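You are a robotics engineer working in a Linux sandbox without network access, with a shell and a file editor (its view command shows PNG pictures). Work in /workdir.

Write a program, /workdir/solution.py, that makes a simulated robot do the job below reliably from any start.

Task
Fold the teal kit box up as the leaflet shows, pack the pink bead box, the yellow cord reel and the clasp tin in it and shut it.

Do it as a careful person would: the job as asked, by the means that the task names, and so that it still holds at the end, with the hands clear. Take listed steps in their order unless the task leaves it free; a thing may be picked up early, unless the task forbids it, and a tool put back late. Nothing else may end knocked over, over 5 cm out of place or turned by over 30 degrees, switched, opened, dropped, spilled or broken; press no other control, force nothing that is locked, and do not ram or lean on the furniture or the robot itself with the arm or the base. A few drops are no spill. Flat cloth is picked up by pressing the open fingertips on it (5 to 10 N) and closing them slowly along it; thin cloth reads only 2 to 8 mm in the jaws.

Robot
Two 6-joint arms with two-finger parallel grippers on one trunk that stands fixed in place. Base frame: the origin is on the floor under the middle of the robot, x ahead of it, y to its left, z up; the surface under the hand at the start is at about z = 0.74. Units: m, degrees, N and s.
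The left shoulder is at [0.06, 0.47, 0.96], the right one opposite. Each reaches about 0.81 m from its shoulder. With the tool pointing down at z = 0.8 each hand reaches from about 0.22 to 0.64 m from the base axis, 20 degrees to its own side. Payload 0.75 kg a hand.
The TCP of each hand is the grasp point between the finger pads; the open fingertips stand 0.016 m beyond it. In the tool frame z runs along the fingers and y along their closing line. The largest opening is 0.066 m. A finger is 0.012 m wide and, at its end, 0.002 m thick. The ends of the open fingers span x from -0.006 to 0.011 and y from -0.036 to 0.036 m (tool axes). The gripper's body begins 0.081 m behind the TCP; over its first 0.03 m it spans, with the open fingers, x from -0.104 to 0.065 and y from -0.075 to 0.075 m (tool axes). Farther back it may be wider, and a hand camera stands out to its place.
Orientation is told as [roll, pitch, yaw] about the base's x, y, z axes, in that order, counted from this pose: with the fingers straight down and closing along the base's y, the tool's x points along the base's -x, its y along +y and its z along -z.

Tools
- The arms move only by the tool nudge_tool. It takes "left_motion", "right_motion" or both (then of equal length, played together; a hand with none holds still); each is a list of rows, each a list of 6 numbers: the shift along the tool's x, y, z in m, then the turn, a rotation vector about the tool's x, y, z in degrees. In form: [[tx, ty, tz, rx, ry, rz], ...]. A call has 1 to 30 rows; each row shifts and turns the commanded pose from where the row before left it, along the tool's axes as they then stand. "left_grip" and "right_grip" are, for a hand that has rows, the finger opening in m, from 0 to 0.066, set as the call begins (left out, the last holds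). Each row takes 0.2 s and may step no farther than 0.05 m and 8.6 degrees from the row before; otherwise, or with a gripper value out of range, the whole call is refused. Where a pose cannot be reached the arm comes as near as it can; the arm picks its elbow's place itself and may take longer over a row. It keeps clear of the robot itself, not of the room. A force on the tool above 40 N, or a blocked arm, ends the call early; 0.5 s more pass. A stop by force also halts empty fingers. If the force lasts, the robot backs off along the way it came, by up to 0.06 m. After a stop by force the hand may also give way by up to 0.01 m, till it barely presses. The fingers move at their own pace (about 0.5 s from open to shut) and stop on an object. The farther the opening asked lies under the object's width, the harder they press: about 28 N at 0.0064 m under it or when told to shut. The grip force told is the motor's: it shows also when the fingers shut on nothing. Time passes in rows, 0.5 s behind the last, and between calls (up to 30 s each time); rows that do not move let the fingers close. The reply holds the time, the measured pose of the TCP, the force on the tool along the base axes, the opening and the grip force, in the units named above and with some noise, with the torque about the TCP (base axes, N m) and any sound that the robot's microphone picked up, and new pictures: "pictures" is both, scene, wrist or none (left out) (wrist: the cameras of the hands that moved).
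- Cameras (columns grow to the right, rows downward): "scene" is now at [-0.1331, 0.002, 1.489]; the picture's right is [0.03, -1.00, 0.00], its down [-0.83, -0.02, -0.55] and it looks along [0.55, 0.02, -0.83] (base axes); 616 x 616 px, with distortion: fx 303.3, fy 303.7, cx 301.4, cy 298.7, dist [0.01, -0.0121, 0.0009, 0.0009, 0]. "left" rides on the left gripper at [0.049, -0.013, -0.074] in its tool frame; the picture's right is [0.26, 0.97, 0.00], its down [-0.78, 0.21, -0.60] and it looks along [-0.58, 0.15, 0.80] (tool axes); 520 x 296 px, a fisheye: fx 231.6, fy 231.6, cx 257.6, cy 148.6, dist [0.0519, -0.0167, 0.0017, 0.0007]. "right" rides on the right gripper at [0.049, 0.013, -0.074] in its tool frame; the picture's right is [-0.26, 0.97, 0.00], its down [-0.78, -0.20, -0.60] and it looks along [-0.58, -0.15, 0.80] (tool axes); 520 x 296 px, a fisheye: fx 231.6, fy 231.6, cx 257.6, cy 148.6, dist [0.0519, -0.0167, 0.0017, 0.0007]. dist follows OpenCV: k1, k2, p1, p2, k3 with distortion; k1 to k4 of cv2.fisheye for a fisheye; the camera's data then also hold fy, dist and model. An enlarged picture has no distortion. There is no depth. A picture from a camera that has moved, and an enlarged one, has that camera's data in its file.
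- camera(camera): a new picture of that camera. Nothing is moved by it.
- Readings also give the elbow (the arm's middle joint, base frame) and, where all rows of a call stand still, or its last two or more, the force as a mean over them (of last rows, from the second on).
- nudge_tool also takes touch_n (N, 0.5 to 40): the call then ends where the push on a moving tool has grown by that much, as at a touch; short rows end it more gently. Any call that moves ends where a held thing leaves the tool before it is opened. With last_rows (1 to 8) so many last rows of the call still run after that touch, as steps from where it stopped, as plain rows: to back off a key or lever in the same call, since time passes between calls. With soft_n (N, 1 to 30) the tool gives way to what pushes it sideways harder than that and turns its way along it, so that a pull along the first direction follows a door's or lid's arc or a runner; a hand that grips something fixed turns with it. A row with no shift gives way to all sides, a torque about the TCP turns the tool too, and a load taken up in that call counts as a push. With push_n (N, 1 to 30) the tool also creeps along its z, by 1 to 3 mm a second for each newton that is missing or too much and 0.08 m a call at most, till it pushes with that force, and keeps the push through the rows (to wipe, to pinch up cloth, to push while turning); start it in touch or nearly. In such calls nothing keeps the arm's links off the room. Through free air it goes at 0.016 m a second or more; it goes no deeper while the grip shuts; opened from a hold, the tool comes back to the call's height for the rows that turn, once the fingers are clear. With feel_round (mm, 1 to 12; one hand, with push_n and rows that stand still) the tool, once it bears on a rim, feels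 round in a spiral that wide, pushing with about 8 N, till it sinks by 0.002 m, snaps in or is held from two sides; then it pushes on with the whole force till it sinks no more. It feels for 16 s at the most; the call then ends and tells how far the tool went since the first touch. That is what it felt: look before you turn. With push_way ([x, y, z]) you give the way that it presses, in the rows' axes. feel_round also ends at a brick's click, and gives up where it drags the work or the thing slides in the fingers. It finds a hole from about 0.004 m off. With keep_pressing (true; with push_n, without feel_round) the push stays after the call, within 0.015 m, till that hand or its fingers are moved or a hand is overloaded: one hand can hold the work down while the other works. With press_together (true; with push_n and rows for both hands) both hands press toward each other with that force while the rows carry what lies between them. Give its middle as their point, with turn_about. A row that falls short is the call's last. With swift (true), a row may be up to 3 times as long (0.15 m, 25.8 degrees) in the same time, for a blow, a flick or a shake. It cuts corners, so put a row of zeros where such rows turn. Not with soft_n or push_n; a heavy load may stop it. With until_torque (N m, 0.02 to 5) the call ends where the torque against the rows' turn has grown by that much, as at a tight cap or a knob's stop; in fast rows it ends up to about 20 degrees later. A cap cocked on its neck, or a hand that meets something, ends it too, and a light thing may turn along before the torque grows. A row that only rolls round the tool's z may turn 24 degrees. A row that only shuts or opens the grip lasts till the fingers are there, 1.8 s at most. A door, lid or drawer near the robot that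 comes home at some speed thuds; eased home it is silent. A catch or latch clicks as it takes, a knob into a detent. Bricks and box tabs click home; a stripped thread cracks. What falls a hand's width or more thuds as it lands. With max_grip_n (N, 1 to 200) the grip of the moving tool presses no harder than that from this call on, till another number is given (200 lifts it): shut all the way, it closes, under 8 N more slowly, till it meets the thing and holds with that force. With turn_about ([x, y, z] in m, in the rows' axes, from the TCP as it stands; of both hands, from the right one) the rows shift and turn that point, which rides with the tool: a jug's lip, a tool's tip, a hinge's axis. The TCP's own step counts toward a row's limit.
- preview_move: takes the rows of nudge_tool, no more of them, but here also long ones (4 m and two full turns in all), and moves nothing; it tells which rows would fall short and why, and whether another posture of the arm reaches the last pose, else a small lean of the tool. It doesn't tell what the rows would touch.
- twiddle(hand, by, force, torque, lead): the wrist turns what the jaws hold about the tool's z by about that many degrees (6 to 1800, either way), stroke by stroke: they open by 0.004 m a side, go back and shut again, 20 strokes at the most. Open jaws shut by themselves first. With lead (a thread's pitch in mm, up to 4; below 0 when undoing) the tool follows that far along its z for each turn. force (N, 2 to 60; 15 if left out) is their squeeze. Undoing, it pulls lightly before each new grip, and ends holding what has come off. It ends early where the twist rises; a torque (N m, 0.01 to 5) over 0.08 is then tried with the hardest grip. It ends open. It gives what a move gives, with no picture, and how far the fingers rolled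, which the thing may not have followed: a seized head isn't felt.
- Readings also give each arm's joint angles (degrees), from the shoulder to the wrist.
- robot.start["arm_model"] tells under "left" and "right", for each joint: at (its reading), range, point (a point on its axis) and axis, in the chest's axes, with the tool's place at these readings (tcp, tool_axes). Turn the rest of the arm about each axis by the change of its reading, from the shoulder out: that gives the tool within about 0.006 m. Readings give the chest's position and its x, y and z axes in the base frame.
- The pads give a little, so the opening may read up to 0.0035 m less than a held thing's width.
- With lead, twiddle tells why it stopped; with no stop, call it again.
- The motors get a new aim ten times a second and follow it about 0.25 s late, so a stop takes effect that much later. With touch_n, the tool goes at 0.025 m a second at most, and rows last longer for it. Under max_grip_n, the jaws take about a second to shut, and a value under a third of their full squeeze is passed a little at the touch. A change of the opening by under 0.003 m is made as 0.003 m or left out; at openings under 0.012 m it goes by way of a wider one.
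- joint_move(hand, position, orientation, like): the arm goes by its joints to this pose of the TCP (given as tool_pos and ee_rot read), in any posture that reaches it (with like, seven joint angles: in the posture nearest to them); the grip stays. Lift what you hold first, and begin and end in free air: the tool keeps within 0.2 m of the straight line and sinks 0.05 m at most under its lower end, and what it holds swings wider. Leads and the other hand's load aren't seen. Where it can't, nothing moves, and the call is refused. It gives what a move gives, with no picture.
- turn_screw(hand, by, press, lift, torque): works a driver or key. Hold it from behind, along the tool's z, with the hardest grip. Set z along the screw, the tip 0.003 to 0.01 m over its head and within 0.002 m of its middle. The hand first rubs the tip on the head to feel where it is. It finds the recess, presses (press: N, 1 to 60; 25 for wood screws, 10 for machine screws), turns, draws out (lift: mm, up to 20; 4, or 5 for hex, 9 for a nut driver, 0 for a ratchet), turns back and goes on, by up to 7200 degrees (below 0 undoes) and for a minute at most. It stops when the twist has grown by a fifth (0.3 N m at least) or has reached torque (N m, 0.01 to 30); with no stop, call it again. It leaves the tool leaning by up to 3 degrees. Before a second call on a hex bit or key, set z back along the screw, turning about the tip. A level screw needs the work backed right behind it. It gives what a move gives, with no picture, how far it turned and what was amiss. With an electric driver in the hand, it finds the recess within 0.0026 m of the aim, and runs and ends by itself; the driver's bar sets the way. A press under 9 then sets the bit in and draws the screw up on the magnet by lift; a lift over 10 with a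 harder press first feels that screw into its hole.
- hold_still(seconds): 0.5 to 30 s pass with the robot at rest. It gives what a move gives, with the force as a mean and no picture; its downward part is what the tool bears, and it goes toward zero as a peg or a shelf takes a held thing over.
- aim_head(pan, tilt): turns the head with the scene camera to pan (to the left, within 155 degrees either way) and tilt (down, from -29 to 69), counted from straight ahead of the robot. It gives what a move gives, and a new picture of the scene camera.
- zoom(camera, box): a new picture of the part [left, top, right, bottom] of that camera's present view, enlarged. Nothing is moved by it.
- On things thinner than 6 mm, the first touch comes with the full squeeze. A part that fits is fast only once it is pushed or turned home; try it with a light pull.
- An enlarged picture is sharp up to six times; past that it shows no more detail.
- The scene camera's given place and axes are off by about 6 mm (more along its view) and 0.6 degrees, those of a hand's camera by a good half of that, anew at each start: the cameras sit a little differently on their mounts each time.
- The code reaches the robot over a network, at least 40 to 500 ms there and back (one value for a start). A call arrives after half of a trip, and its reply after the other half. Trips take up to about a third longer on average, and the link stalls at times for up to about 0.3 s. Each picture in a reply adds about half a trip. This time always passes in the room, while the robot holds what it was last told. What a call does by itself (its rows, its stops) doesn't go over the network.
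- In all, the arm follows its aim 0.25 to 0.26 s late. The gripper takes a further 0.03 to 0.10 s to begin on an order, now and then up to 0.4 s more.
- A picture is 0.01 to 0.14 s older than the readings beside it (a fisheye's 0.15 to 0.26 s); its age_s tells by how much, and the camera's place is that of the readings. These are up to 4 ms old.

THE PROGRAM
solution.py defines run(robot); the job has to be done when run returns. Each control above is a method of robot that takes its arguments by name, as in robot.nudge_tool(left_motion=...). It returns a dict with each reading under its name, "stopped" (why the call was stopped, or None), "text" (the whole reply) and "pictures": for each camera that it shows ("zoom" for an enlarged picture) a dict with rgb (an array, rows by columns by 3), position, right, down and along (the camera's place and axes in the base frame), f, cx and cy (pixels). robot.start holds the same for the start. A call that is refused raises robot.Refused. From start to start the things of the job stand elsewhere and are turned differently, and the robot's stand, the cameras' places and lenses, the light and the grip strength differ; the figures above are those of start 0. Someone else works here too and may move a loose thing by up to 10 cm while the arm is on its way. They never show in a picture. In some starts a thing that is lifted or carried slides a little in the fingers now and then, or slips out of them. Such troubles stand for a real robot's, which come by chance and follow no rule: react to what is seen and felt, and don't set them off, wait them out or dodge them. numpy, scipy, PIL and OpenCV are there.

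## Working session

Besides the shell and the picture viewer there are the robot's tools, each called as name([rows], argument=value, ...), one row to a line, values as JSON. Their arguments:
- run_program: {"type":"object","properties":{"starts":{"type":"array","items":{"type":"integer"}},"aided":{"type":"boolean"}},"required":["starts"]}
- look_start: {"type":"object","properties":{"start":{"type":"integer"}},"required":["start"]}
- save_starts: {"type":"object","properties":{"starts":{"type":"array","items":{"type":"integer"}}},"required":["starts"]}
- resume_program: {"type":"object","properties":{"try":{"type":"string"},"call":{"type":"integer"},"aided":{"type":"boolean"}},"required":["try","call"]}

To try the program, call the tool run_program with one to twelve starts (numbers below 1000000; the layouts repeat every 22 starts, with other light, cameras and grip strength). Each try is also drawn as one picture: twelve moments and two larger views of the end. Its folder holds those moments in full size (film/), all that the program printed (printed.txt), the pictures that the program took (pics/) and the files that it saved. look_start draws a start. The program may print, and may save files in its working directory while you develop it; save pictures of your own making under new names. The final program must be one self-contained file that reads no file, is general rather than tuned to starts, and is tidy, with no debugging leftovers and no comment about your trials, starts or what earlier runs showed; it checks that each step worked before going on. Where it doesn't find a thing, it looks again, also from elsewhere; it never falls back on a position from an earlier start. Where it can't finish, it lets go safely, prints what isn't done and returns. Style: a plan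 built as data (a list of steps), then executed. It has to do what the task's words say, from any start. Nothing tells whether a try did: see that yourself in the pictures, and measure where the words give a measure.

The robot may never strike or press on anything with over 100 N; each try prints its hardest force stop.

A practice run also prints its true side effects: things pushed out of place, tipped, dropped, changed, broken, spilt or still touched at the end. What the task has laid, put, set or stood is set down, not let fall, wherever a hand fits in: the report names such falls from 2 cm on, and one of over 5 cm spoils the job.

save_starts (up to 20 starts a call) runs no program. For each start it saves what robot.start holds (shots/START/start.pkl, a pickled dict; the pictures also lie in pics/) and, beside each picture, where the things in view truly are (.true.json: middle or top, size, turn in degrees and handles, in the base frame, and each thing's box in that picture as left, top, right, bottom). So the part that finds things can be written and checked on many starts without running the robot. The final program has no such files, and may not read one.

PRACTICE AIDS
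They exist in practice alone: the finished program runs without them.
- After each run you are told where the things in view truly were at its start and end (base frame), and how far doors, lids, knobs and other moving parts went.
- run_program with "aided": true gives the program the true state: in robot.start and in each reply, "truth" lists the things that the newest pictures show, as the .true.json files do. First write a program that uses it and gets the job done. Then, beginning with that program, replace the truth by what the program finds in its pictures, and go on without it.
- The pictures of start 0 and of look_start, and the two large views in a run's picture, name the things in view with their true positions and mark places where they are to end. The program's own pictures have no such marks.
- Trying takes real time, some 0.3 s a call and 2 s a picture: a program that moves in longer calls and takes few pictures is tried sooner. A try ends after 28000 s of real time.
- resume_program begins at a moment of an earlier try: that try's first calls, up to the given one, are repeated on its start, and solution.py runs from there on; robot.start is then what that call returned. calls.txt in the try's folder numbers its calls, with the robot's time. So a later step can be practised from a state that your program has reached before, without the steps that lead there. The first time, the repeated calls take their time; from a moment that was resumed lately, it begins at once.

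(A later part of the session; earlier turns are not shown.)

```bash
cd /workdir; sed -n 330,760p dev3/whole.py
```

```text
NAMES = list(PANELS)
SLOTS = [[(way * 29.5, 78), (way * 66, 78), (way * 66, 82.6), (way * 29.5, 82.6)] for way in ENDS]


def carried(panel):
    """The numbers of a panel and of all that turn with it."""
    return [NAMES.index(panel)] + [index for name in NAMES if PANELS[name][0] == panel for index in carried(name)]


class Blank:
    """The die-cut shape: which panel lies at a point of the flat blank, and points along its cut edges and creases."""
    CORNER, CELL = np.array([-150.0, -360.0]), 0.25

    def __init__(self):
        self.chart = np.full((2300, 1200), -1, np.int16)
        outlines = [(index, index, np.array(panel[3])) for index, panel in enumerate(PANELS.values())]
        outlines += [(0, -1, np.array(slot)) for slot in SLOTS]
        for _, label, outline in outlines:
            cv2.fillPoly(self.chart, [np.int32((outline - self.CORNER) / self.CELL)], label)
        rows = []
        for index, _, outline in outlines:
            for a, b in zip(outline, np.roll(outline, -1, 0)):
                along, count = unit(b - a), int(np.linalg.norm(b - a) / 3.5)
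                across = 0.6 * np.array([along[1], -along[0]])
                for point in a + np.outer((np.arange(count) + 0.5) / max(count, 1), b - a):
                    beside = sorted(self.panel_at(np.array([point + across, point - across])))
                    if beside[0] < beside[1] == index:
                        cut = beside[0] < 0
                        rows += [[index, cut, *point, z, *along, 0] for z in (0, THICK)[:1 + cut]]
        rows = np.array(rows)
        self.owner, self.cut, self.points, self.along = rows[:, 0].astype(int), rows[:, 1] > 0, rows[:, 2:5], rows[:, 5:]

    def panel_at(self, points):
        cell = np.clip((points[:, :2] - self.CORNER) / self.CELL, 0, [1199, 2299]).astype(int)
        return self.chart[cell[:, 1], cell[:, 0]]


class Box:
    """The box as it stands: x, y and turn of its floor, then the angle of every crease."""
    blank = Blank()

    def __init__(self, state):
        self.state = np.array(state, float)
        self.middle, self.turn = np.r_[self.state[:2], TABLE], self.state[2]
        self.axes = rz(self.turn) * [np.copysign(1, cos(self.turn)), 1, 1]
        turns, shifts = [self.axes], [self.middle]
        for name in NAMES[1:]:
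            parent, crease, outward, _ = PANELS[name]
            index, pivot = NAMES.index(parent), np.array([*crease, THICK / 2])
            fold = rx(outward[1] * self[name]) if outward[1] else ry(-outward[0] * self[name])
            shifts.append(shifts[index] + turns[index] @ (pivot - fold @ pivot))
            turns.append(turns[index] @ fold)
        self.turns, self.shifts = np.array(turns), np.array(shifts)

    def __getitem__(self, name):
        return self.state[2 + NAMES.index(name)]

    def folded(self, angles):
        state = self.state.copy()
        for name, angle in angles.items():
            state[2 + NAMES.index(name)] = angle
        return Box(state)

    def placed(self, x, y, turn):
        return Box(np.r_[x, y, turn, self.state[3:]])

    def at(self, x, y, z):
        return self.middle + self.axes @ [x, y, z]

    def way(self, x, y, z=0.0):
        return self.axes @ unit([x, y, z])

    def local(self, points):
        return (points - self.middle) @ self.axes

    def carry(self, owner, points):
        """Where points of the flat blank now are."""
        return np.einsum("nij,nj->ni", self.turns[owner], points) + self.shifts[owner]

    def outlines(self):
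        return [np.insert(np.array(panel[3]), 2, THICK / 2, 1) @ turn.T + shift
                for panel, turn, shift in zip(PANELS.values(), self.turns, self.shifts)]

    def cast(self, eye, rays):
        """For each ray: how far it goes to the card, and whether it meets a teal face there."""
        reach, teal = np.full(len(rays), np.inf), np.zeros(len(rays), bool)
        for index, (turn, shift) in enumerate(zip(self.turns, self.shifts)):
            origin, way = (eye - shift) @ turn, rays @ turn
            rate = np.where(abs(way[:, 2]) < 1e-3, 1e-3, way[:, 2])
            depths = np.sort([-origin[2] / rate, (THICK - origin[2]) / rate], 0)
            entry, leave = (self.blank.panel_at(origin + way * depth[:, None]) for depth in depths)
            depth = np.where(entry == index, depths[0], depths.mean(0))
            hit = ((entry == index) | (leave == index)) & (depth > 0) & (depth < reach)
            reach[hit], teal[hit] = depth[hit], entry[hit] >= 0
        return reach, teal

    def borders(self, view, pose, panels=None):
        """The points of edges where a view should show teal end, and the way out of the teal in its pixels."""
        blank = self.blank
        chosen = np.arange(len(blank.owner)) if panels is None else np.flatnonzero(np.isin(blank.owner, panels))
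        points = self.carry(blank.owner[chosen], blank.points[chosen])
        shown = view.holds(view.pixels(points, pose))
        chosen, points = chosen[shown], points[shown]
        rays = points - pose[0]
        depth = np.linalg.norm(rays, axis=1)
        across = np.cross(rays, self.carry(blank.owner[chosen], blank.points[chosen] + blank.along[chosen]) - points)
        steep = np.linalg.norm(across, axis=1) / depth
        across *= (1.1 / view.focal[0] / np.maximum(steep, 1e-3))[:, None]
        reach, teal = (a.reshape(2, -1) for a in self.cast(pose[0], np.r_[rays + across, rays - across] / np.r_[depth, depth][:, None]))
        good = (teal[0] != teal[1]) & (reach.min(0) > depth - 8) & (steep > 0.3)
        out = view.pixels(points + across * np.where(teal[0], -1, 1)[:, None], pose) - view.pixels(points, pose)
        along = view.pixels(self.carry(blank.owner[chosen], blank.points[chosen] + blank.along[chosen]), pose)
        normal = (along - view.pixels(points, pose)) @ [[0, 1], [-1, 0]]
        normal *= (np.sign((normal * out).sum(1)) / np.maximum(np.linalg.norm(normal, axis=1), 1e-6))[:, None]
        return chosen[good], normal[good]

    def pixels(self, view, pose, chosen):
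        return view.pixels(self.carry(self.blank.owner[chosen], self.blank.points[chosen]), pose)


CELL = 2.0
GROUND = np.stack(np.meshgrid(np.arange(100, 900, CELL), np.arange(-760, 760, CELL), [0.0], indexing="ij"), -1)[:, :, 0]
ITEMS = {"pink bead box": (70.0, 48.0, 20.0), "yellow cord reel": (50.0, 50.0, 19.0), "clasp tin": (46.0, 46.0, 18.0)}


class View:
    """A picture and the pose of its camera."""

    def __init__(self, picture):
        self.rgb = cv2.GaussianBlur(np.asarray(picture["rgb"], np.float32), (0, 0), 0.6)
        axes = np.column_stack([picture[key] for key in ("right", "down", "along")])
        self.pose = 1000 * np.array(picture["position"]), Rotation.from_matrix(axes).as_matrix()
        self.focal = np.array([picture["f"], picture.get("fy", picture["f"])])
        self.centre = np.array([picture["cx"], picture["cy"]])
        self.fisheye = picture["dist"] if picture.get("model") == "fisheye" else None
        self.teal = np.maximum(self.rgb[..., 1] - 1.15 * self.rgb[..., 0], -5)

    def pixels(self, points, pose=None):
        eye, axes = pose or self.pose
        seen = (points - eye) @ axes
        if self.fisheye is None:
            return self.centre + self.focal * seen[..., :2] / np.maximum(seen[..., 2:], 1)
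        off = np.maximum(np.hypot(seen[..., 0], seen[..., 1]), 1e-6)
        angle = np.minimum(np.arctan2(off, seen[..., 2]), 1.5)
        angle = angle * np.polyval(np.r_[self.fisheye[::-1], 1], angle**2)
        return self.centre + self.focal * seen[..., :2] * (angle / off)[..., None]

    def holds(self, pixels):
        return ((pixels > 3) & (pixels < np.array(self.teal.shape[::-1]) - 4)).all(-1)

    @staticmethod
    def sample(image, pixels):
        return cv2.remap(image, np.float32(pixels), None, cv2.INTER_LINEAR, borderMode=cv2.BORDER_REPLICATE)

    def drops(self, pixels, normals, reach):
        """How steeply the teal fades at steps of half a pixel along each normal."""
        steps = np.arange(-reach - 1, reach + 1.1, 0.5)
        profile = self.sample(self.teal, pixels[:, None] + steps[:, None] * normals[:, None])
        return steps[2:-2], (profile[:, :-4] - profile[:, 4:]) / (np.maximum(profile[:, :-4], 0) + 12)

    def edges(self, pixels, normals, reach):
        """The nearest place along each normal where teal ends, and whether there is one."""
        steps, drop = self.drops(pixels, normals, reach)
        rows = np.arange(len(pixels))
        best = np.argmax(np.minimum(drop, 0.45) * (1 - 0.4 * abs(steps) / reach), 1)
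        near = np.clip(best[:, None] + np.arange(-5, 6), 0, len(steps) - 1)
        profile = self.sample(self.teal, pixels[:, None] + steps[near][..., None] * normals[:, None])
        fall = np.maximum(-np.diff(profile), 0) ** 3 + 1e-9
        offset = (fall * (steps[near][:, 1:] - 0.25)).sum(1) / fall.sum(1)
        return pixels + offset[:, None] * normals, (drop[rows, best] > 0.28) & (profile.max(1) > 14)

    def from_above(self, height):
        """The picture laid on the ground grid, as masks of what it shows there."""
        pixels = self.pixels(GROUND + (TABLE + height) * UP)
        red, green, blue = np.moveaxis(self.sample(self.rgb, pixels) * self.holds(pixels)[..., None], -1, 0) + 1
        tint, warmth, teal = np.sqrt(red * blue) / green, red / blue, (red < 0.64 * np.minimum(green, blue * 1.1)) & (green > 20)
        greenish = (abs(tint - 0.86) < 0.07) & (abs(warmth - 1.03) < 0.2) & (green > 70)
        if greenish.sum() < 200:
            return dict.fromkeys(("teal", "table", "yellow", "other", "pink"), np.zeros_like(teal))
        tint, warmth = tint / np.median(tint[greenish]), warmth / np.median(warmth[greenish])
        light = green / np.median(green[greenish])
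        lit = light > 0.38
        yellow = lit & (warmth > 1.5) & (tint < 1)
        return {"teal": teal, "table": (light > 0.2) & (abs(tint - 1) < 0.07) & (abs(warmth - 1) < 0.3), "yellow": yellow,
                "other": lit & (tint > 1.075) | yellow, "pink": lit & (tint > 1.25)}


def align(views, setting, start, spread, reaches, panels=None):
    """Tunes the numbers from which `setting` makes a box and the views' poses, till its edges lie on theirs.

    Returns the numbers and the share of each view's expected edges that fit."""
    numbers, blank = np.array(start, float), Box.blank
    for reach in reaches:
        box, poses = setting(numbers)
        matches, expected = [], []
        for view, pose in zip(views, poses):
            chosen, normals = box.borders(view, pose, panels)
            expected.append(max(len(chosen), 1))
            found, good = view.edges(box.pixels(view, pose, chosen), normals, reach) if len(chosen) else (normals, [])
            matches.append((chosen[good], normals[good], found[good]))

        def misses(values):
            moved, places = setting(values)
            points = moved.carry(blank.owner, blank.points)
            return np.concatenate([((view.pixels(points[chosen], place) - found) * normals).sum(1)
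                                   for view, place, (chosen, normals, found) in zip(views, places, matches)])

        miss = misses(numbers)
        slopes = np.column_stack([(misses(numbers + step) - miss) / 0.02 for step in 0.02 * np.eye(len(numbers))])
        change = np.zeros(len(numbers))
        for scale in np.geomspace(reach, max(0.2 * reach, 0.7), 5):
            weights = 0.2 / (1 + ((miss + slopes @ change) / scale) ** 2) ** 2
            firmness = slopes.T @ (slopes * weights[:, None]) + np.diag(1 / spread**2)
            change = -np.linalg.solve(firmness, slopes.T @ (weights * miss) + (numbers - start) / spread**2)
        numbers += change
    fits = np.split(abs(miss + slopes @ change) < 1.3, np.cumsum([len(match[0]) for match in matches])[:-1])
    return numbers, np.array([fit.sum() for fit in fits]) / expected


def agreement(box, views, panels):
    """How well these panels' edges lie on edges in the views."""
    total = 0.0
    for view in views:
        chosen, normals = box.borders(view, view.pose, panels)
        if len(chosen):
            total += (np.clip(view.drops(box.pixels(view, view.pose, chosen), normals, 2)[1].max(1), 0, 0.5) - 0.12).sum()
    return total


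def shadow(box, eye):
    """The cells of the ground grid that the box covers, seen from `eye`."""
    mask = np.zeros(GROUND.shape[:2], np.uint8)
    for outline in box.outlines():
        spots = eye + (outline - eye) * (TABLE - eye[2]) / (outline[:, 2:] - eye[2])
        cv2.fillPoly(mask, [np.int32(np.round((spots - GROUND[0, 0])[:, 1::-1] / CELL))], 1)
    return mask


def largest(mask):
    _, labels, stats, _ = cv2.connectedComponentsWithStats(np.uint8(mask))
    return labels == 1 + np.argmax(np.r_[stats[1:, cv2.CC_STAT_AREA], 0])


def shown(box, view, panel):
    """The share of a panel's cut edges that a view shows where they should be."""
    chosen, normals = box.borders(view, view.pose, [NAMES.index(panel)])
    cut = Box.blank.cut[chosen]
    return view.edges(box.pixels(view, view.pose, chosen[cut]), normals[cut], 4)[1].mean() if cut.any() else 0.0


def locate(boxes, view):
    """Of boxes that differ in turn and folding, the one that covers the teal in the view best, in that place."""
    ground = view.from_above(0)
    votes = np.float32(ground["teal"]) - ground["table"] - 0.5 * ground["other"]
    best = 0.0, None
    for box in boxes:
        mask = shadow(box.placed(450, 0, box.turn), view.pose[0])
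        score = fftconvolve(votes, mask[::-1, ::-1], "same")
        peak = np.unravel_index(np.argmax(score), score.shape)
        if score[peak] > max(best[0], 0.35 * mask.sum()):
            best = score[peak], box.placed(*(GROUND[peak][:2] - CELL - [50, 0]), box.turn)
    if not best[0]:
        raise Trouble("the box is not in view")
    return best[1]


def footprint(name, turn, margin):
    """The cells that a thing covers, with a margin round it, about its middle."""
    length, width, _ = ITEMS[name]
    x, y, _ = np.moveaxis((GROUND[:61, :61] - GROUND[30, 30]) @ rz(turn), -1, 0)
    return (np.hypot(x, y) if length == width else np.maximum(abs(x) - (length - width) / 2, abs(y))) < width / 2 + margin


def share(mask, shape):
    """For every cell: how much of the shape, laid about that cell, the mask fills."""
    return cv2.filter2D(np.float32(mask), -1, np.float32(shape) / shape.sum(), borderType=cv2.BORDER_CONSTANT)


def find_items(view):
    """The middle and the turn of each thing to pack whose top the view shows, with free ground round it."""
    tops, ground, found, eye = view.from_above(19.5), view.from_above(0), {}, view.pose[0]
    steep = np.linalg.norm((GROUND - eye)[..., :2], axis=2) < 1.5 * (eye[2] - TABLE)
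    free = tops["table"] | tops["teal"] | ground["table"] | ground["teal"]
    solid = cv2.morphologyEx(np.uint8(tops["other"]), cv2.MORPH_CLOSE, np.ones((4, 4))) > 0
    yellow, pink = (share(tops[colour], footprint("clasp tin", 0, 0)) for colour in ("yellow", "pink"))
    for name, coloured, best in (("yellow cord reel", yellow > 0.35, 1.4),
                                 ("pink bead box", (pink > 0.08) & (yellow < 0.1), 1.45),
                                 ("clasp tin", (pink < 0.04) & (yellow < 0.1), 1.72)):
        taken = False
        for turn in range(0, 180, 4 if ITEMS[name][0] > ITEMS[name][1] else 180):
            rim = footprint(name, turn, 7) & ~footprint(name, turn, 1)
            score = (share(solid, footprint(name, turn, -1)) + share(free, rim)) * (coloured & steep)
            if score.max() > best:
                best, peak = score.max(), np.unravel_index(np.argmax(score), score.shape)
                found[name] = GROUND[peak] + TABLE * UP, float(turn)
                taken = share(score == best, footprint(name, turn, 5)) > 1e-4
        solid, free = solid > taken, free | taken
    return found


def table_bounds(view):
    """The table's near edge straight ahead, the leaflet's foot beyond it, and the foot's two ends."""
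    ground = view.from_above(0)
    free = largest(cv2.morphologyEx(np.uint8(ground["table"] | ground["teal"]), cv2.MORPH_CLOSE, np.ones((3, 3))))
    x, y = GROUND[:, 0, 0], GROUND[0, :, 1]
    near = np.percentile(x[free[:, abs(y) < 220].argmax(0)], 75)
    leaflet = largest(ground["other"] & ((x > near + 200) & (x < near + 440))[:, None] & (abs(y) < 420))
    if not leaflet.any():
        return near, x[-1], (0, 0)
    foot = np.percentile(x[leaflet.argmax(0)][leaflet.any(0)], 20)
    return near, foot, y[leaflet[x < foot + 30].any(0)][[0, -1]]


FINGER_CORNERS = np.array([[7.7, -34.0, 16.9], [7.7, 34.0, 16.9]])


def corrected(pose, change):
    return pose[0] + pose[1] @ change[:3], pose[1] @ turn_of(change[3:])


class Eyes:
    """The cameras and their calibration."""

    def __init__(self, rig):
        self.rig, self.robot = rig, rig.robot
        self.wide = View(self.robot.aim_head(pan=0, tilt=54)["pictures"]["scene"])
        self.head = np.zeros(6)
        self.lenses = {arm: View(self.robot.start["pictures"][arm.name]) for arm in rig.arms.values()}
        self.mounts = {arm: ((lens.pose[0] - arm.told[0]) @ arm.told[1], arm.told[1].T @ lens.pose[1])
                       for arm, lens in self.lenses.items()}

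    def hand_camera(self, arm, q, way, cal):
        place, axes = arm.pose(q - way * cal[18:], cal)
        return corrected((place + axes @ self.mounts[arm][0], axes @ self.mounts[arm][1]), cal[6:12])

    def scene(self, points, margin=8):
        """An enlarged picture from the head that takes in these points."""
        pixels, size = self.wide.pixels(np.array(points)), len(self.wide.teal)
        half = min(np.ptp(pixels, axis=0).max() / 2 + margin, size / 2)
        middle = np.clip((pixels.min(0) + pixels.max(0)) / 2, half, size - half)
        frame = [int(v) for v in np.r_[middle - half, middle + half]]
        view = View(self.robot.zoom(camera="scene", box=frame)["pictures"]["zoom"])
        view.pose = corrected(view.pose, self.head)
        return view

    def table(self):
        return self.scene([[x, y, TABLE] for x in (260, 760) for y in (-600, 600)], 0)

    def wrist(self, arm):
        view = View(self.robot.camera(camera=arm.name)["pictures"][arm.name])
        view.pose = self.hand_camera(arm, arm.q, arm.way, arm.cal)
        return view

    def mount_error(self, arm, views):
        """How far a hand's camera sits from its given place, told by where its views show the open fingertips."""
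        lens, mount, corners = self.lenses[arm], self.mounts[arm], []
        fingers = np.sort([view.rgb[..., 1] for view in views], 0)[-2]
        window = np.stack(np.meshgrid(*[np.arange(-34, 34, 0.25)] * 2), -1)
        for corner in FINGER_CORNERS:
            middle, beyond = lens.pixels(np.array([corner, corner + [1, -0.4 * np.sign(corner[1]), 0.4]]), mount)
            patch = View.sample(fingers, middle + window)
            dark = window[largest(patch < np.percentile(patch, [5, 70]).mean())]
            corners.append(middle + dark[np.argmax(dark @ (beyond - middle))])
        fit = least_squares(lambda shift: (lens.pixels(FINGER_CORNERS, corrected(mount, np.r_[shift, 0, 0, 0])) - corners).ravel(),
                            np.zeros(3))
        if abs(fit.fun).max() > 3:
            raise Trouble(f"the {arm.name} camera does not show its fingertips")
        return fit.x

    def calibrate(self, box, scene, shots):
        """Finds the errors of the arms and cameras from pictures (arm, joints, their last way, view) of the flat blank."""
        arms = list(self.rig.arms.values())

        def setting(numbers):
            cals = dict(zip(arms, numbers[9:].reshape(2, -1)))
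            poses = [self.hand_camera(arm, q, way, cals[arm]) for arm, q, way, _ in shots]
            return box.placed(*numbers[:3]), [corrected(scene.pose, numbers[3:9])] + poses

        per_arm = np.repeat([1.0, 2.5, 0.2, 0.3, 4.0, 0.4, 0.15, 0.3], 3)
        spread = np.r_[20, 20, 2, 6, 6, 10, 0.6, 0.6, 0.6, per_arm, per_arm]
        start = np.r_[box.state[:3], np.zeros(len(spread) - 3)]
        for arm, cal in zip(arms, start[9:].reshape(2, -1)):
            cal[6:9] = self.mount_error(arm, [shot[-1] for shot in shots if shot[0] is arm])
        numbers, fits = align([scene] + [shot[-1] for shot in shots], setting, start, spread, (40, 25, 14, 7, 4, 2.5, 2.5))
        self.head = numbers[3:9]
        for arm, cal in zip(arms, numbers[9:].reshape(2, -1)):
            arm.cal = cal
        return box.placed(*numbers[:3]), fits

    def find_box(self, box, view, doubt, foldings=({},)):
        """Searches a view for the box, turned by up to `doubt` degrees, then measures its place in a closer one."""
        rough = locate([box.folded(angles).placed(0, 0, box.turn + turn)
                        for turn in range(-doubt, doubt + 1, 8) for angles in foldings], view)
        view = self.scene(np.vstack(rough.outlines()))
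        numbers = align([view], lambda place: (rough.placed(*place), [view.pose]), rough.state[:3],
                        np.array([20, 20, 5.0]), (20, 10, 5, 3))[0]
        return rough.placed(*numbers), view

    def track(self, box, moved, arm=None):
        """Measures the box anew. `moved` gives, for the panels that were worked on, the range their angle may be in."""
        views = [self.scene(np.vstack(box.outlines()), 12)] + ([self.wrist(arm)] if arm else [])
        poses = [view.pose for view in views]
        worked = [index for panel in moved for index in carried(panel)]
        still = [index for index in range(len(NAMES)) if index not in worked]
        place = align(views, lambda place: (box.placed(*place), poses), box.state[:3], np.array([15, 15, 3.0]),
                      (24, 12, 5), still)[0]
        box = box.placed(*place)
        if moved:
            trials = itertools.product(*(np.arange(low, high + 1, 3.0) for low, high in moved.values()))
            box = max((box.folded(dict(zip(moved, angles))) for angles in trials),
                      key=lambda trial: agreement(trial, views, worked))

        def setting(numbers):
            return (box.placed(*numbers[:3]).folded(dict(zip(moved, numbers[9:]))),
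                    poses[:1] + [corrected(pose, numbers[3:9]) for pose in poses[1:]])

        start = np.r_[place, np.zeros(6), [box[panel] for panel in moved]]
        spread = np.r_[5, 5, 2, 0.6, 0.6, 0.6, 0.15, 0.15, 0.15, [4.0] * len(moved)]
        numbers, fits = align(views, setting, start, spread, (11, 6, 3, 2))
        if fits.max() < 0.2:
            raise Trouble("the box is not where it was")
        return setting(numbers)[0]


LEAFLET_LEAN = 18.0
ASIDE = 90.0, 52.0  # the floor's distance toward the front wall's arm, before and after the front ears are in
ELBOW_ROOM = {1: (330, 163), 0: (358, 140), -1: (382, 124)}  # the floor's least distances from robot and leaflet
DRAG_SPOTS = (15, -245), (70, -180), (120, -120), (180, -60)  # where along the box two fingers may press to slide it
HAND_POINTS = np.array([[4, -33, 16], [4, 33, 16], [-40, -78, -74], [-40, 78, -74], [25, -78, -74], [25, 78, -74],
                        [65, 0, -72], [-105, -25, -99], [-105, 25, -99], [-105, 0, -144], [0, 0, -230]], float)
```

```bash
cd /workdir; sed -n 760,1130p dev3/whole.py
```

```text
def strain(arm, poses):
    """How awkward a run of poses is for an arm; infinite where it cannot be done."""
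    try:
        joints = np.array([arm.solve(pose) for pose in poses])
    except Trouble:
        return np.inf
    roll = joints[:, 5]
    return abs(roll).max() + 5 * max(0, 25 - joints[:, 4].min()) + 300 * (abs(np.diff(roll)) > 150).any()


def rearmost(pose):
    """How far ahead of the robot's middle the whole hand keeps in this pose."""
    return (pose[0] + HAND_POINTS @ pose[1].T)[:, 0].min()


def raised(arm, pose, height):
    """A pose with its fingertips lifted to a height, drawn toward the shoulder as far as the reach demands."""
    lift = max(0, TABLE + height - min((pose[0] + pose[1] @ [TIP_X, side, TIP_Z])[2] for side in (-33, 33)))
    for back in (0, 15, 30, 60, 100):
        above = pose[0] + lift * UP + back * unit((arm.shoulder - pose[0]) * [1, 1, 0]), pose[1]
        if strain(arm, [above]) < np.inf:
            return above
    raise Trouble(f"the {arm.name} arm cannot reach over its work")


def resting_place(arm):
    return np.array([330, -470 * arm.sign, 1000])


def at_work(arm):
    return np.linalg.norm(arm.pose()[0] - resting_place(arm)) > 30


class Job:
    """What is known of the work, and the moves that all steps share."""

    def __init__(self, robot):
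        self.rig = Rig(robot)
        self.eyes = Eyes(self.rig)
        self.arms = list(self.rig.arms.values())
        self.box = Box(np.zeros(len(NAMES) + 2))
        self.near, self.foot, self.ends = None, np.inf, (0, 0)
        self.front_arm, self.back_arm = self.arms
        self.flat, self.items, self.laden = {}, {}, None
        self.foldings = [{}]

    def headroom(self):
        return max(125, np.vstack(self.box.outlines())[:, 2].max() - TABLE + 30)

    def room(self, pose):
        """How far a hand in this pose keeps from the leaflet."""
        x, y, z = (pose[0] + HAND_POINTS @ pose[1].T).T
        ahead = self.foot + (z - TABLE) * sin(LEAFLET_LEAN) / cos(LEAFLET_LEAN) - x
        return np.max([ahead, self.ends[0] - y, y - self.ends[1]], 0).min()

    def rise(self, arm):
        now = arm.pose(arm.goal)
        above = raised(arm, now, self.headroom())
        if above[0][2] > now[0][2] + 8:
            self.rig.move(arm, [above], step=25, rest=0)

    def hover(self, arm, pose):
        self.rise(arm)
        self.rig.travel(arm, raised(arm, pose, self.headroom()))

    def approach(self, arm, pose, grip):
        self.hover(arm, pose)
        self.rig.settle(arm, pose, grip=grip, max_grip_n=200)

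    def park(self, *arms):
        for arm in arms:
            if at_work(arm):
                self.rise(arm)
                self.rig.travel(arm, (resting_place(arm), DOWN_POSE))

    def put_back(self, arm, way):
        """Takes a thing that is still held back along the way it came, and sets it down."""
        self.rig.wait(1)
        if arm.opening < 30:
            return
        reached = int(np.argmin([np.linalg.norm(place - arm.pose()[0]) for place, _ in way]))
        with contextlib.suppress(Trouble):
            self.rig.move(arm, way[reached::-1], step=15, turn=5, laden=True)
        place, axes = arm.pose(arm.goal)
        with contextlib.suppress(Trouble):
            self.rig.move(arm, [(place + (TABLE + 4 - arm.tip()[2]) * UP, axes)], step=8, touch_n=12, laden=True)

    def let_go(self):
        """Sets down what is carried, opens both hands and takes them out of the work."""
        if self.laden:
            self.put_back(*self.laden)
            self.laden = None
        for arm in self.arms:
            with contextlib.suppress(Trouble):
                self.rig.forget(arm)
                self.rig.move(arm, [arm.pose()], rest=3, grip=arm.opening + 18, max_grip_n=200)
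        for arm in sorted(self.arms, key=lambda arm: -arm.tip()[2]):
            with contextlib.suppress(Trouble):
                self.park(arm)

    def lookouts(self):
        """Views of the table: from the head with the arms aside, then from each hand at several places."""
        self.park(*self.arms)
        yield self.eyes.table()
        for arm in self.arms:
            for x, y, heading in ((330, 400, 0), (480, 400, 0), (400, 220, 40), (340, 60, 60)):
                lookout = np.array([x, -y * arm.sign, 960]), rz(heading * arm.sign) @ DOWN_POSE
                if self.room(lookout) > 40:
                    self.rig.travel(arm, lookout)
                    yield self.eyes.wrist(arm)
            self.park(arm)

    def find_box(self, doubt=48):
        for view in self.lookouts():
            with contextlib.suppress(Trouble):
                self.box, closer = self.eyes.find_box(self.box, view, doubt, self.foldings)
                return closer
        raise Trouble("the box is nowhere to be seen")

    def notice(self, view, *names):
        """Notes where a view shows these things; returns those that it does not show."""
        found = find_items(view)
        self.items.update({name: found[name] for name in names if name in found})
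        return [name for name in names if name not in found]

    def find_items(self, *names):
        for view in self.lookouts():
            names = self.notice(view, *names)
            if not names:
                return
        raise Trouble(f"the {names[0]} is nowhere to be seen")

    def look(self, moved=None, arm=None):
        self.box = self.eyes.track(self.box, moved or {}, arm)

    def span(self, end):
        """How far ahead the box may lie for work at its far (1) or near (-1) end, or between."""
        behind, beyond = ELBOW_ROOM[end]
        low = max(behind + 5 * min(self.rig.squeezes, 3), self.near + 92)
        return low, max(low + 8, self.foot - beyond)

    def home(self, end=0, aside=None):
        """The place and turn in which the box is best worked on."""
        low, high = self.span(end)
        margin = min(8, (high - low) / 2)
        x = np.clip(394, low + margin, high - margin)
        aside = aside or ASIDE[int(min(self.box[f"{side} front ear"] for side in ENDS.values()) > 70)]
        side = -self.front_arm.sign
        return np.array([x, aside * side, self.box.turn + (270 - 90 * side - self.box.turn) % 360 - 180])

    def press(self, arm, pose, force, grip=OPEN):
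        self.approach(arm, (pose[0] + 10 * UP, pose[1]), grip)
        self.rig.move(arm, [pose], step=4, rest=0)
        self.rig.move(arm, [pose], force=-force * UP)

    def hold(self, arm, y, lean):
        """Holds the box down with two open fingertips on its middle line, the hand leaning away from the floor."""
        outward = self.box.way(0, np.sign(y))
        axes = max((tool_axes(-outward * sin(lean) - UP * cos(lean), self.box.way(way, 0)) for way in (1, -1)),
                   key=lambda axes: axes[:, 0] @ outward)
        self.press(arm, tip_pose(self.box.at(0, y, THICK), axes), 18)

    def drag_path(self, arm, points):
        """The cost and the poses of leading a fingertip along these points, as upright as the reach allows."""
        options, outs = [], [unit((point - arm.shoulder) * [1, 1, 0]) for point in points]
        for lean in (8, 18, 28, 38):
            poses = [tip_pose(point, tool_axes(out * sin(lean) - UP * cos(lean), np.cross(UP, out)))
                     for point, out in zip(points, outs)]
            cramped = max(0, max(290 + 2 * lean, self.near + 40) - min(point[0] for point in points))
            options.append((strain(arm, poses + [(place + 60 * UP, axes) for place, axes in poses]) + lean + cramped, poses))
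        return min(options, key=lambda option: option[0])

    def lay(self, end=0, slack=1.0):
        """Slides the box home, under a finger of each hand; tells whether it had to."""
        for attempt in range(5):
            start, goal, (low, high) = self.box.state[:3], self.home(end), self.span(end)
            if low <= start[0] <= high and (abs(goal - start) < slack * np.array([12, 10, 3]) * (1 + attempt / 2)).all():
                return attempt > 0
            count = min(28, 4 + int((abs(goal - start) / [7, 7, 1.5]).max()))
            boxes = [self.box.placed(*place) for place in np.linspace(start, goal, count)]
            options = [{arm: self.drag_path(arm, [box.at(0, y, THICK) for box in boxes])
                        for arm, y in zip((self.front_arm, self.back_arm), spots)}
                       for spots in DRAG_SPOTS[:1 if self.box["far side"] > 4 else None]]
            best = min(options, key=lambda option: sum(cost for cost, _ in option.values()))
            paths = {arm: path for arm, (_, path) in best.items()}
            self.park(self.back_arm)
            for arm, path in paths.items():
                self.press(arm, path[0], 12, 0)
            self.rig.slide(paths, 12)
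            self.find_box()
        raise Trouble("the box does not slide into place")


def survey(job):
    job.park(*job.arms)
    job.near, job.foot, job.ends = table_bounds(job.eyes.table())
    scene = job.find_box(176)
    job.front_arm, job.back_arm = sorted(job.arms, key=lambda arm: arm.sign * job.box.way(0, 1)[1])
    return scene


def viewpoints(job, arm, count):
    """Joint angles, as unlike each other as can be, at which a hand's camera sees much of the blank."""
    edge = job.box.carry(Box.blank.owner, Box.blank.points)[Box.blank.cut][::12]
    joints = []
    for x, y, lean, spin in itertools.product((330, 390, 450), range(-60, 260, 60),
                                              ((0, 0), (32, 0), (-32, 0), (0, 32), (0, -32)), range(0, 360, 45)):
        pose = tip_pose(np.array([x, -y * arm.sign, TABLE + 95]), rx(lean[0]) @ ry(lean[1]) @ rz(spin) @ DOWN_POSE)
        if strain(arm, [pose]) > 150 or job.room(pose) < 70 or rearmost(pose) < 220:
            continue
        q, lens = arm.solve(pose), job.eyes.lenses[arm]
        camera = job.eyes.hand_camera(arm, q, 0, arm.cal)
        seen = lens.holds(lens.pixels(edge, camera)) & (np.linalg.norm(edge - camera[0], axis=1) < 330)
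        if q[1] < 58 and q[2] > 30 and q[4] > 22 and abs(q[3]) < 100 and seen.mean() > 0.4:
            joints.append(q)
    if not joints:
        raise Trouble(f"the {arm.name} hand cannot see the blank")
    chosen = joints[:1]
    for _ in range(count - 1):
        gaps = np.linalg.norm((np.array(joints)[:, None] - chosen) * [2, 2, 1.5, 1, 1.2, 0.6], axis=2).min(1)
        chosen.append(joints[np.argmax(gaps)])
    return sorted(chosen, key=lambda q: q[5])


def calibrate(job):
    """Finds the blank, then measures the arms and cameras against it."""
    scene, shots = survey(job), []
    for arm in job.arms:
        for q in viewpoints(job, arm, 14):
            job.rig.travel(arm, arm.pose(q))
            shots.append((arm, arm.q, arm.way, job.eyes.wrist(arm)))
        job.park(arm)
    before, _ = job.eyes.find_box(job.box, job.eyes.table(), 40)
    if (abs(before.state[:3] - job.box.state[:3]) > [3, 3, 1]).any():
        raise Trouble("the blank moved while it was being measured")
    job.box, fits = job.eyes.calibrate(job.box, scene, shots)
    if np.percentile(fits, 25) < 0.18:
        raise Trouble("the pictures of the blank do not agree")
    job.near, job.foot, job.ends = table_bounds(job.eyes.table())


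SHUT, AJAR, SPRUNG, LEANING, OPEN_WIDE = ({"back wall": wall, "lid": lid, "flap": flap} for wall, lid, flap in
                                          ((88, 93, 86), (82, 78, 80), (54, 52, 70), (49, 38, 70), (31, 0, 70)))
# The hand's tilts, taken in turn, at which the outer fingertip catches the edge of a flat or a slightly raised panel.
FLAT_TILTS = -3, -3.6, -2.4, -4.3, -1.7, -2.7, -5, -1
SLIGHT_TILTS = 0, -1.5, -3


class Plane:
    """Poses of a hand whose fingers close across a crease.

    Each is told by the inner fingertip's place (out from the crease, up from the table),
    the hand's lean toward the box, and the opening."""

    def __init__(self, job, arm, origin, outward, leans):
        self.job, self.arm, self.origin, self.outward = job, arm, origin, outward
        self.flip = min((1, -1), key=lambda flip: strain(arm, [self.pose(0, 0, lean, 60, flip) for lean in leans]))

    def pose(self, out, up, lean, width=0.0, flip=None):
        flip = flip or self.flip
        axes = tool_axes(self.outward * sin(lean) - UP * cos(lean), -flip * self.outward)
        return tip_pose(self.origin + self.outward * out + UP * up, axes, flip * width / 2)

    def go(self, *points, **options):
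        self.job.rig.move(self.arm, [self.pose(*point) for point in points], **options)

    def check(self, point, complaint):
        if self.arm.pose()[0][2] > self.pose(*point)[0][2] + 8:
            raise Trouble(complaint)


def along(*legs):
    """The end of a chain of (length, angle) legs that starts at a crease, out from it and up from the table."""
    return np.array([0, THICK / 2]) + sum(length * np.array([cos(angle), sin(angle)]) for length, angle in legs)


def on_inner_wall(wall, top, inner, reach, off=1.5):
    return along((WALL, wall), (TOP, wall + top), (reach, wall + top + inner), (off, wall + top + inner - 90))


def on_lid(wall, lid, reach, off=1.5):
    return along((SIDE, wall), (reach, wall + lid), (off, wall + lid - 90))


def on_flap(lid, flap, reach, off):
    return along((SIDE, 90), (LID, 90 - lid), (reach, 90 - lid - flap), (off, 180 - lid - flap))


def planted_at(length, angle):
    """Where the inner fingertip stands so that the outer one just clears a panel's edge."""
    return np.clip(length * cos(angle) + 1.5 * sin(angle) + 5 - OPEN, -length, -4)


def stroke_legs(length, angle, start, lean, peak):
    """The legs of one stroke at a crease: (lean, opening) pairs, how far to squeeze past them, and how hard."""
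    planted, depth = planted_at(length, angle), max(0, length * sin(angle) - 3)
    last_depth = min(depth, length + planted * sin(lean) - 2.5)

    def width(now):
        sunk = depth + (last_depth - depth) * now / lean
        rise = -planted * sin(now) + 1.5 * cos(now) + sunk
        return np.sqrt(max(length**2 - rise**2, 0)) - planted * cos(now) - 1.5 * sin(now) - 0.12 * sunk

    if angle < 31:
        leans = np.linspace(start, lean, int((lean - start) / (3.5 if angle < 18 else 4.7)) + 1)[1:]
        closing = [(start, opening) for opening in np.linspace(OPEN, width(0) - 2, 4)]
        return [(closing + [(now, width(now) - 2) for now in leans], 5 if angle < 18 else 7, 7)]
    legs = [([(now, width(now)) for now in lean * np.linspace(first, last, 5)[1:]], 2, 10)
            for first, last in ((0, 0.4), (0.4, 0.75), (0.75, 1))]
    left = 180 - (peak if angle > 58 else 90 + lean)
    final = (1.5 - 1.5 * cos(left) - planted * sin(left)) / sin(lean + left)
    openings = np.linspace(width(lean), final, int(max(width(lean) - final, 0) / 11) + 2)
    return legs + [([(lean, (wide + narrow) / 2), (lean, narrow)], 1, 30 if angle > 58 else 12)
                   for wide, narrow in zip(openings, openings[1:])]


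def stroke(job, plane, length, angle, start, lean, peak, homing):
    """One fingertip holds the card down while the other levers the panel over; the panel springs part way back."""
    arm, planted, push = plane.arm, planted_at(length, angle), 19 if angle < 31 else 17
    job.rig.settle(arm, plane.pose(planted, 10, start, OPEN), grip=OPEN)
    plane.go((planted, THICK, start, OPEN), step=3, rest=0)
    plane.go((planted, THICK, start, OPEN), force=-push * UP, rest=0)
    plane.origin = plane.origin + UP * np.clip(arm.tip(plane.flip * OPEN / 2)[2] - TABLE - THICK, -5, 0)
    if np.linalg.norm(homing) > 6:
        homing = homing * min(1, 20 / np.linalg.norm(homing))
        plane.origin = plane.origin + np.r_[homing, 0]
        job.box = job.box.placed(*(job.box.middle[:2] + homing), job.box.turn)
        plane.go((planted, THICK, start, OPEN), force=-push * UP, step=6, rest=0)
    for points, squeeze, hardest in stroke_legs(length, angle, start, lean, peak):
        down = -UP @ plane.pose(0, 0, points[len(points) // 2][0])[1]
        plane.go(*[(planted, THICK, *point) for point in points], force=-push * UP, rest=0, push_n=push,
                 push_way=down.tolist(), grip=points[-1][1] - squeeze, max_grip_n=hardest)
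        if arm.opening > points[-1][1] + 6:
            break
    hold = 8 if angle < 18 else 13
    light, first = push + hold - max(hold, arm.force[2]), min(OPEN, arm.opening + 4)
    if arm.force[2] > 23:
        plane.go((planted, THICK, lean, arm.opening), force=-(light + 4) * UP, rest=0)
    for opening in np.linspace(first, OPEN, int((72 - first) / 7.5) + 1):
        with contextlib.suppress(Trouble):  # the bend is made by now; a stop on force only eases the hand off
            plane.go((planted, THICK, lean, opening), force=-light * UP, grip=opening, rest=0)
        light -= 0.6 * np.clip(arm.force[2] + 2 - hold, -3, 8)
    clear = max(25, length * sin(min(90, angle + 30)) + 15)
    plane.go((planted, 12, lean, OPEN), (planted, clear, lean, OPEN), grip=OPEN, rest=0)


def crease(job, panel, role, place, length, enough, peak=160, first_lean=23):
    """Bends a panel, stroke by stroke, till it rests at `enough` degrees or more."""
    arm, outward = getattr(job, role), PANELS[panel][2]
    too_steep, slight_tilts = -90, itertools.cycle(SLIGHT_TILTS)
    flat_tilts = (tilt for tilt in itertools.cycle(FLAT_TILTS) if tilt > too_steep)
    job.park(*(other for other in job.arms if other is not arm))
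    job.look()

    def plane():
        return Plane(job, arm, job.box.at(*place, 0), job.box.way(*outward), (0, 20, 45))

    def look_from_above(highest):
        job.rig.travel(arm, plane().pose(planted_at(length, job.box[panel]), 75, 0, OPEN))
        job.look({panel: (0, min(highest, 100))}, arm)

    def bent():
        """The panel's angle; small ones are hard to see, so they count from how it looked when it was flat."""
        return max(0, job.box[panel] - job.flat.get(panel, 0) * max(0, 1 - job.box[panel] / 40))

    for count in range(12):
        if bent() >= enough:
            return
        if bent() > enough - 4:
```

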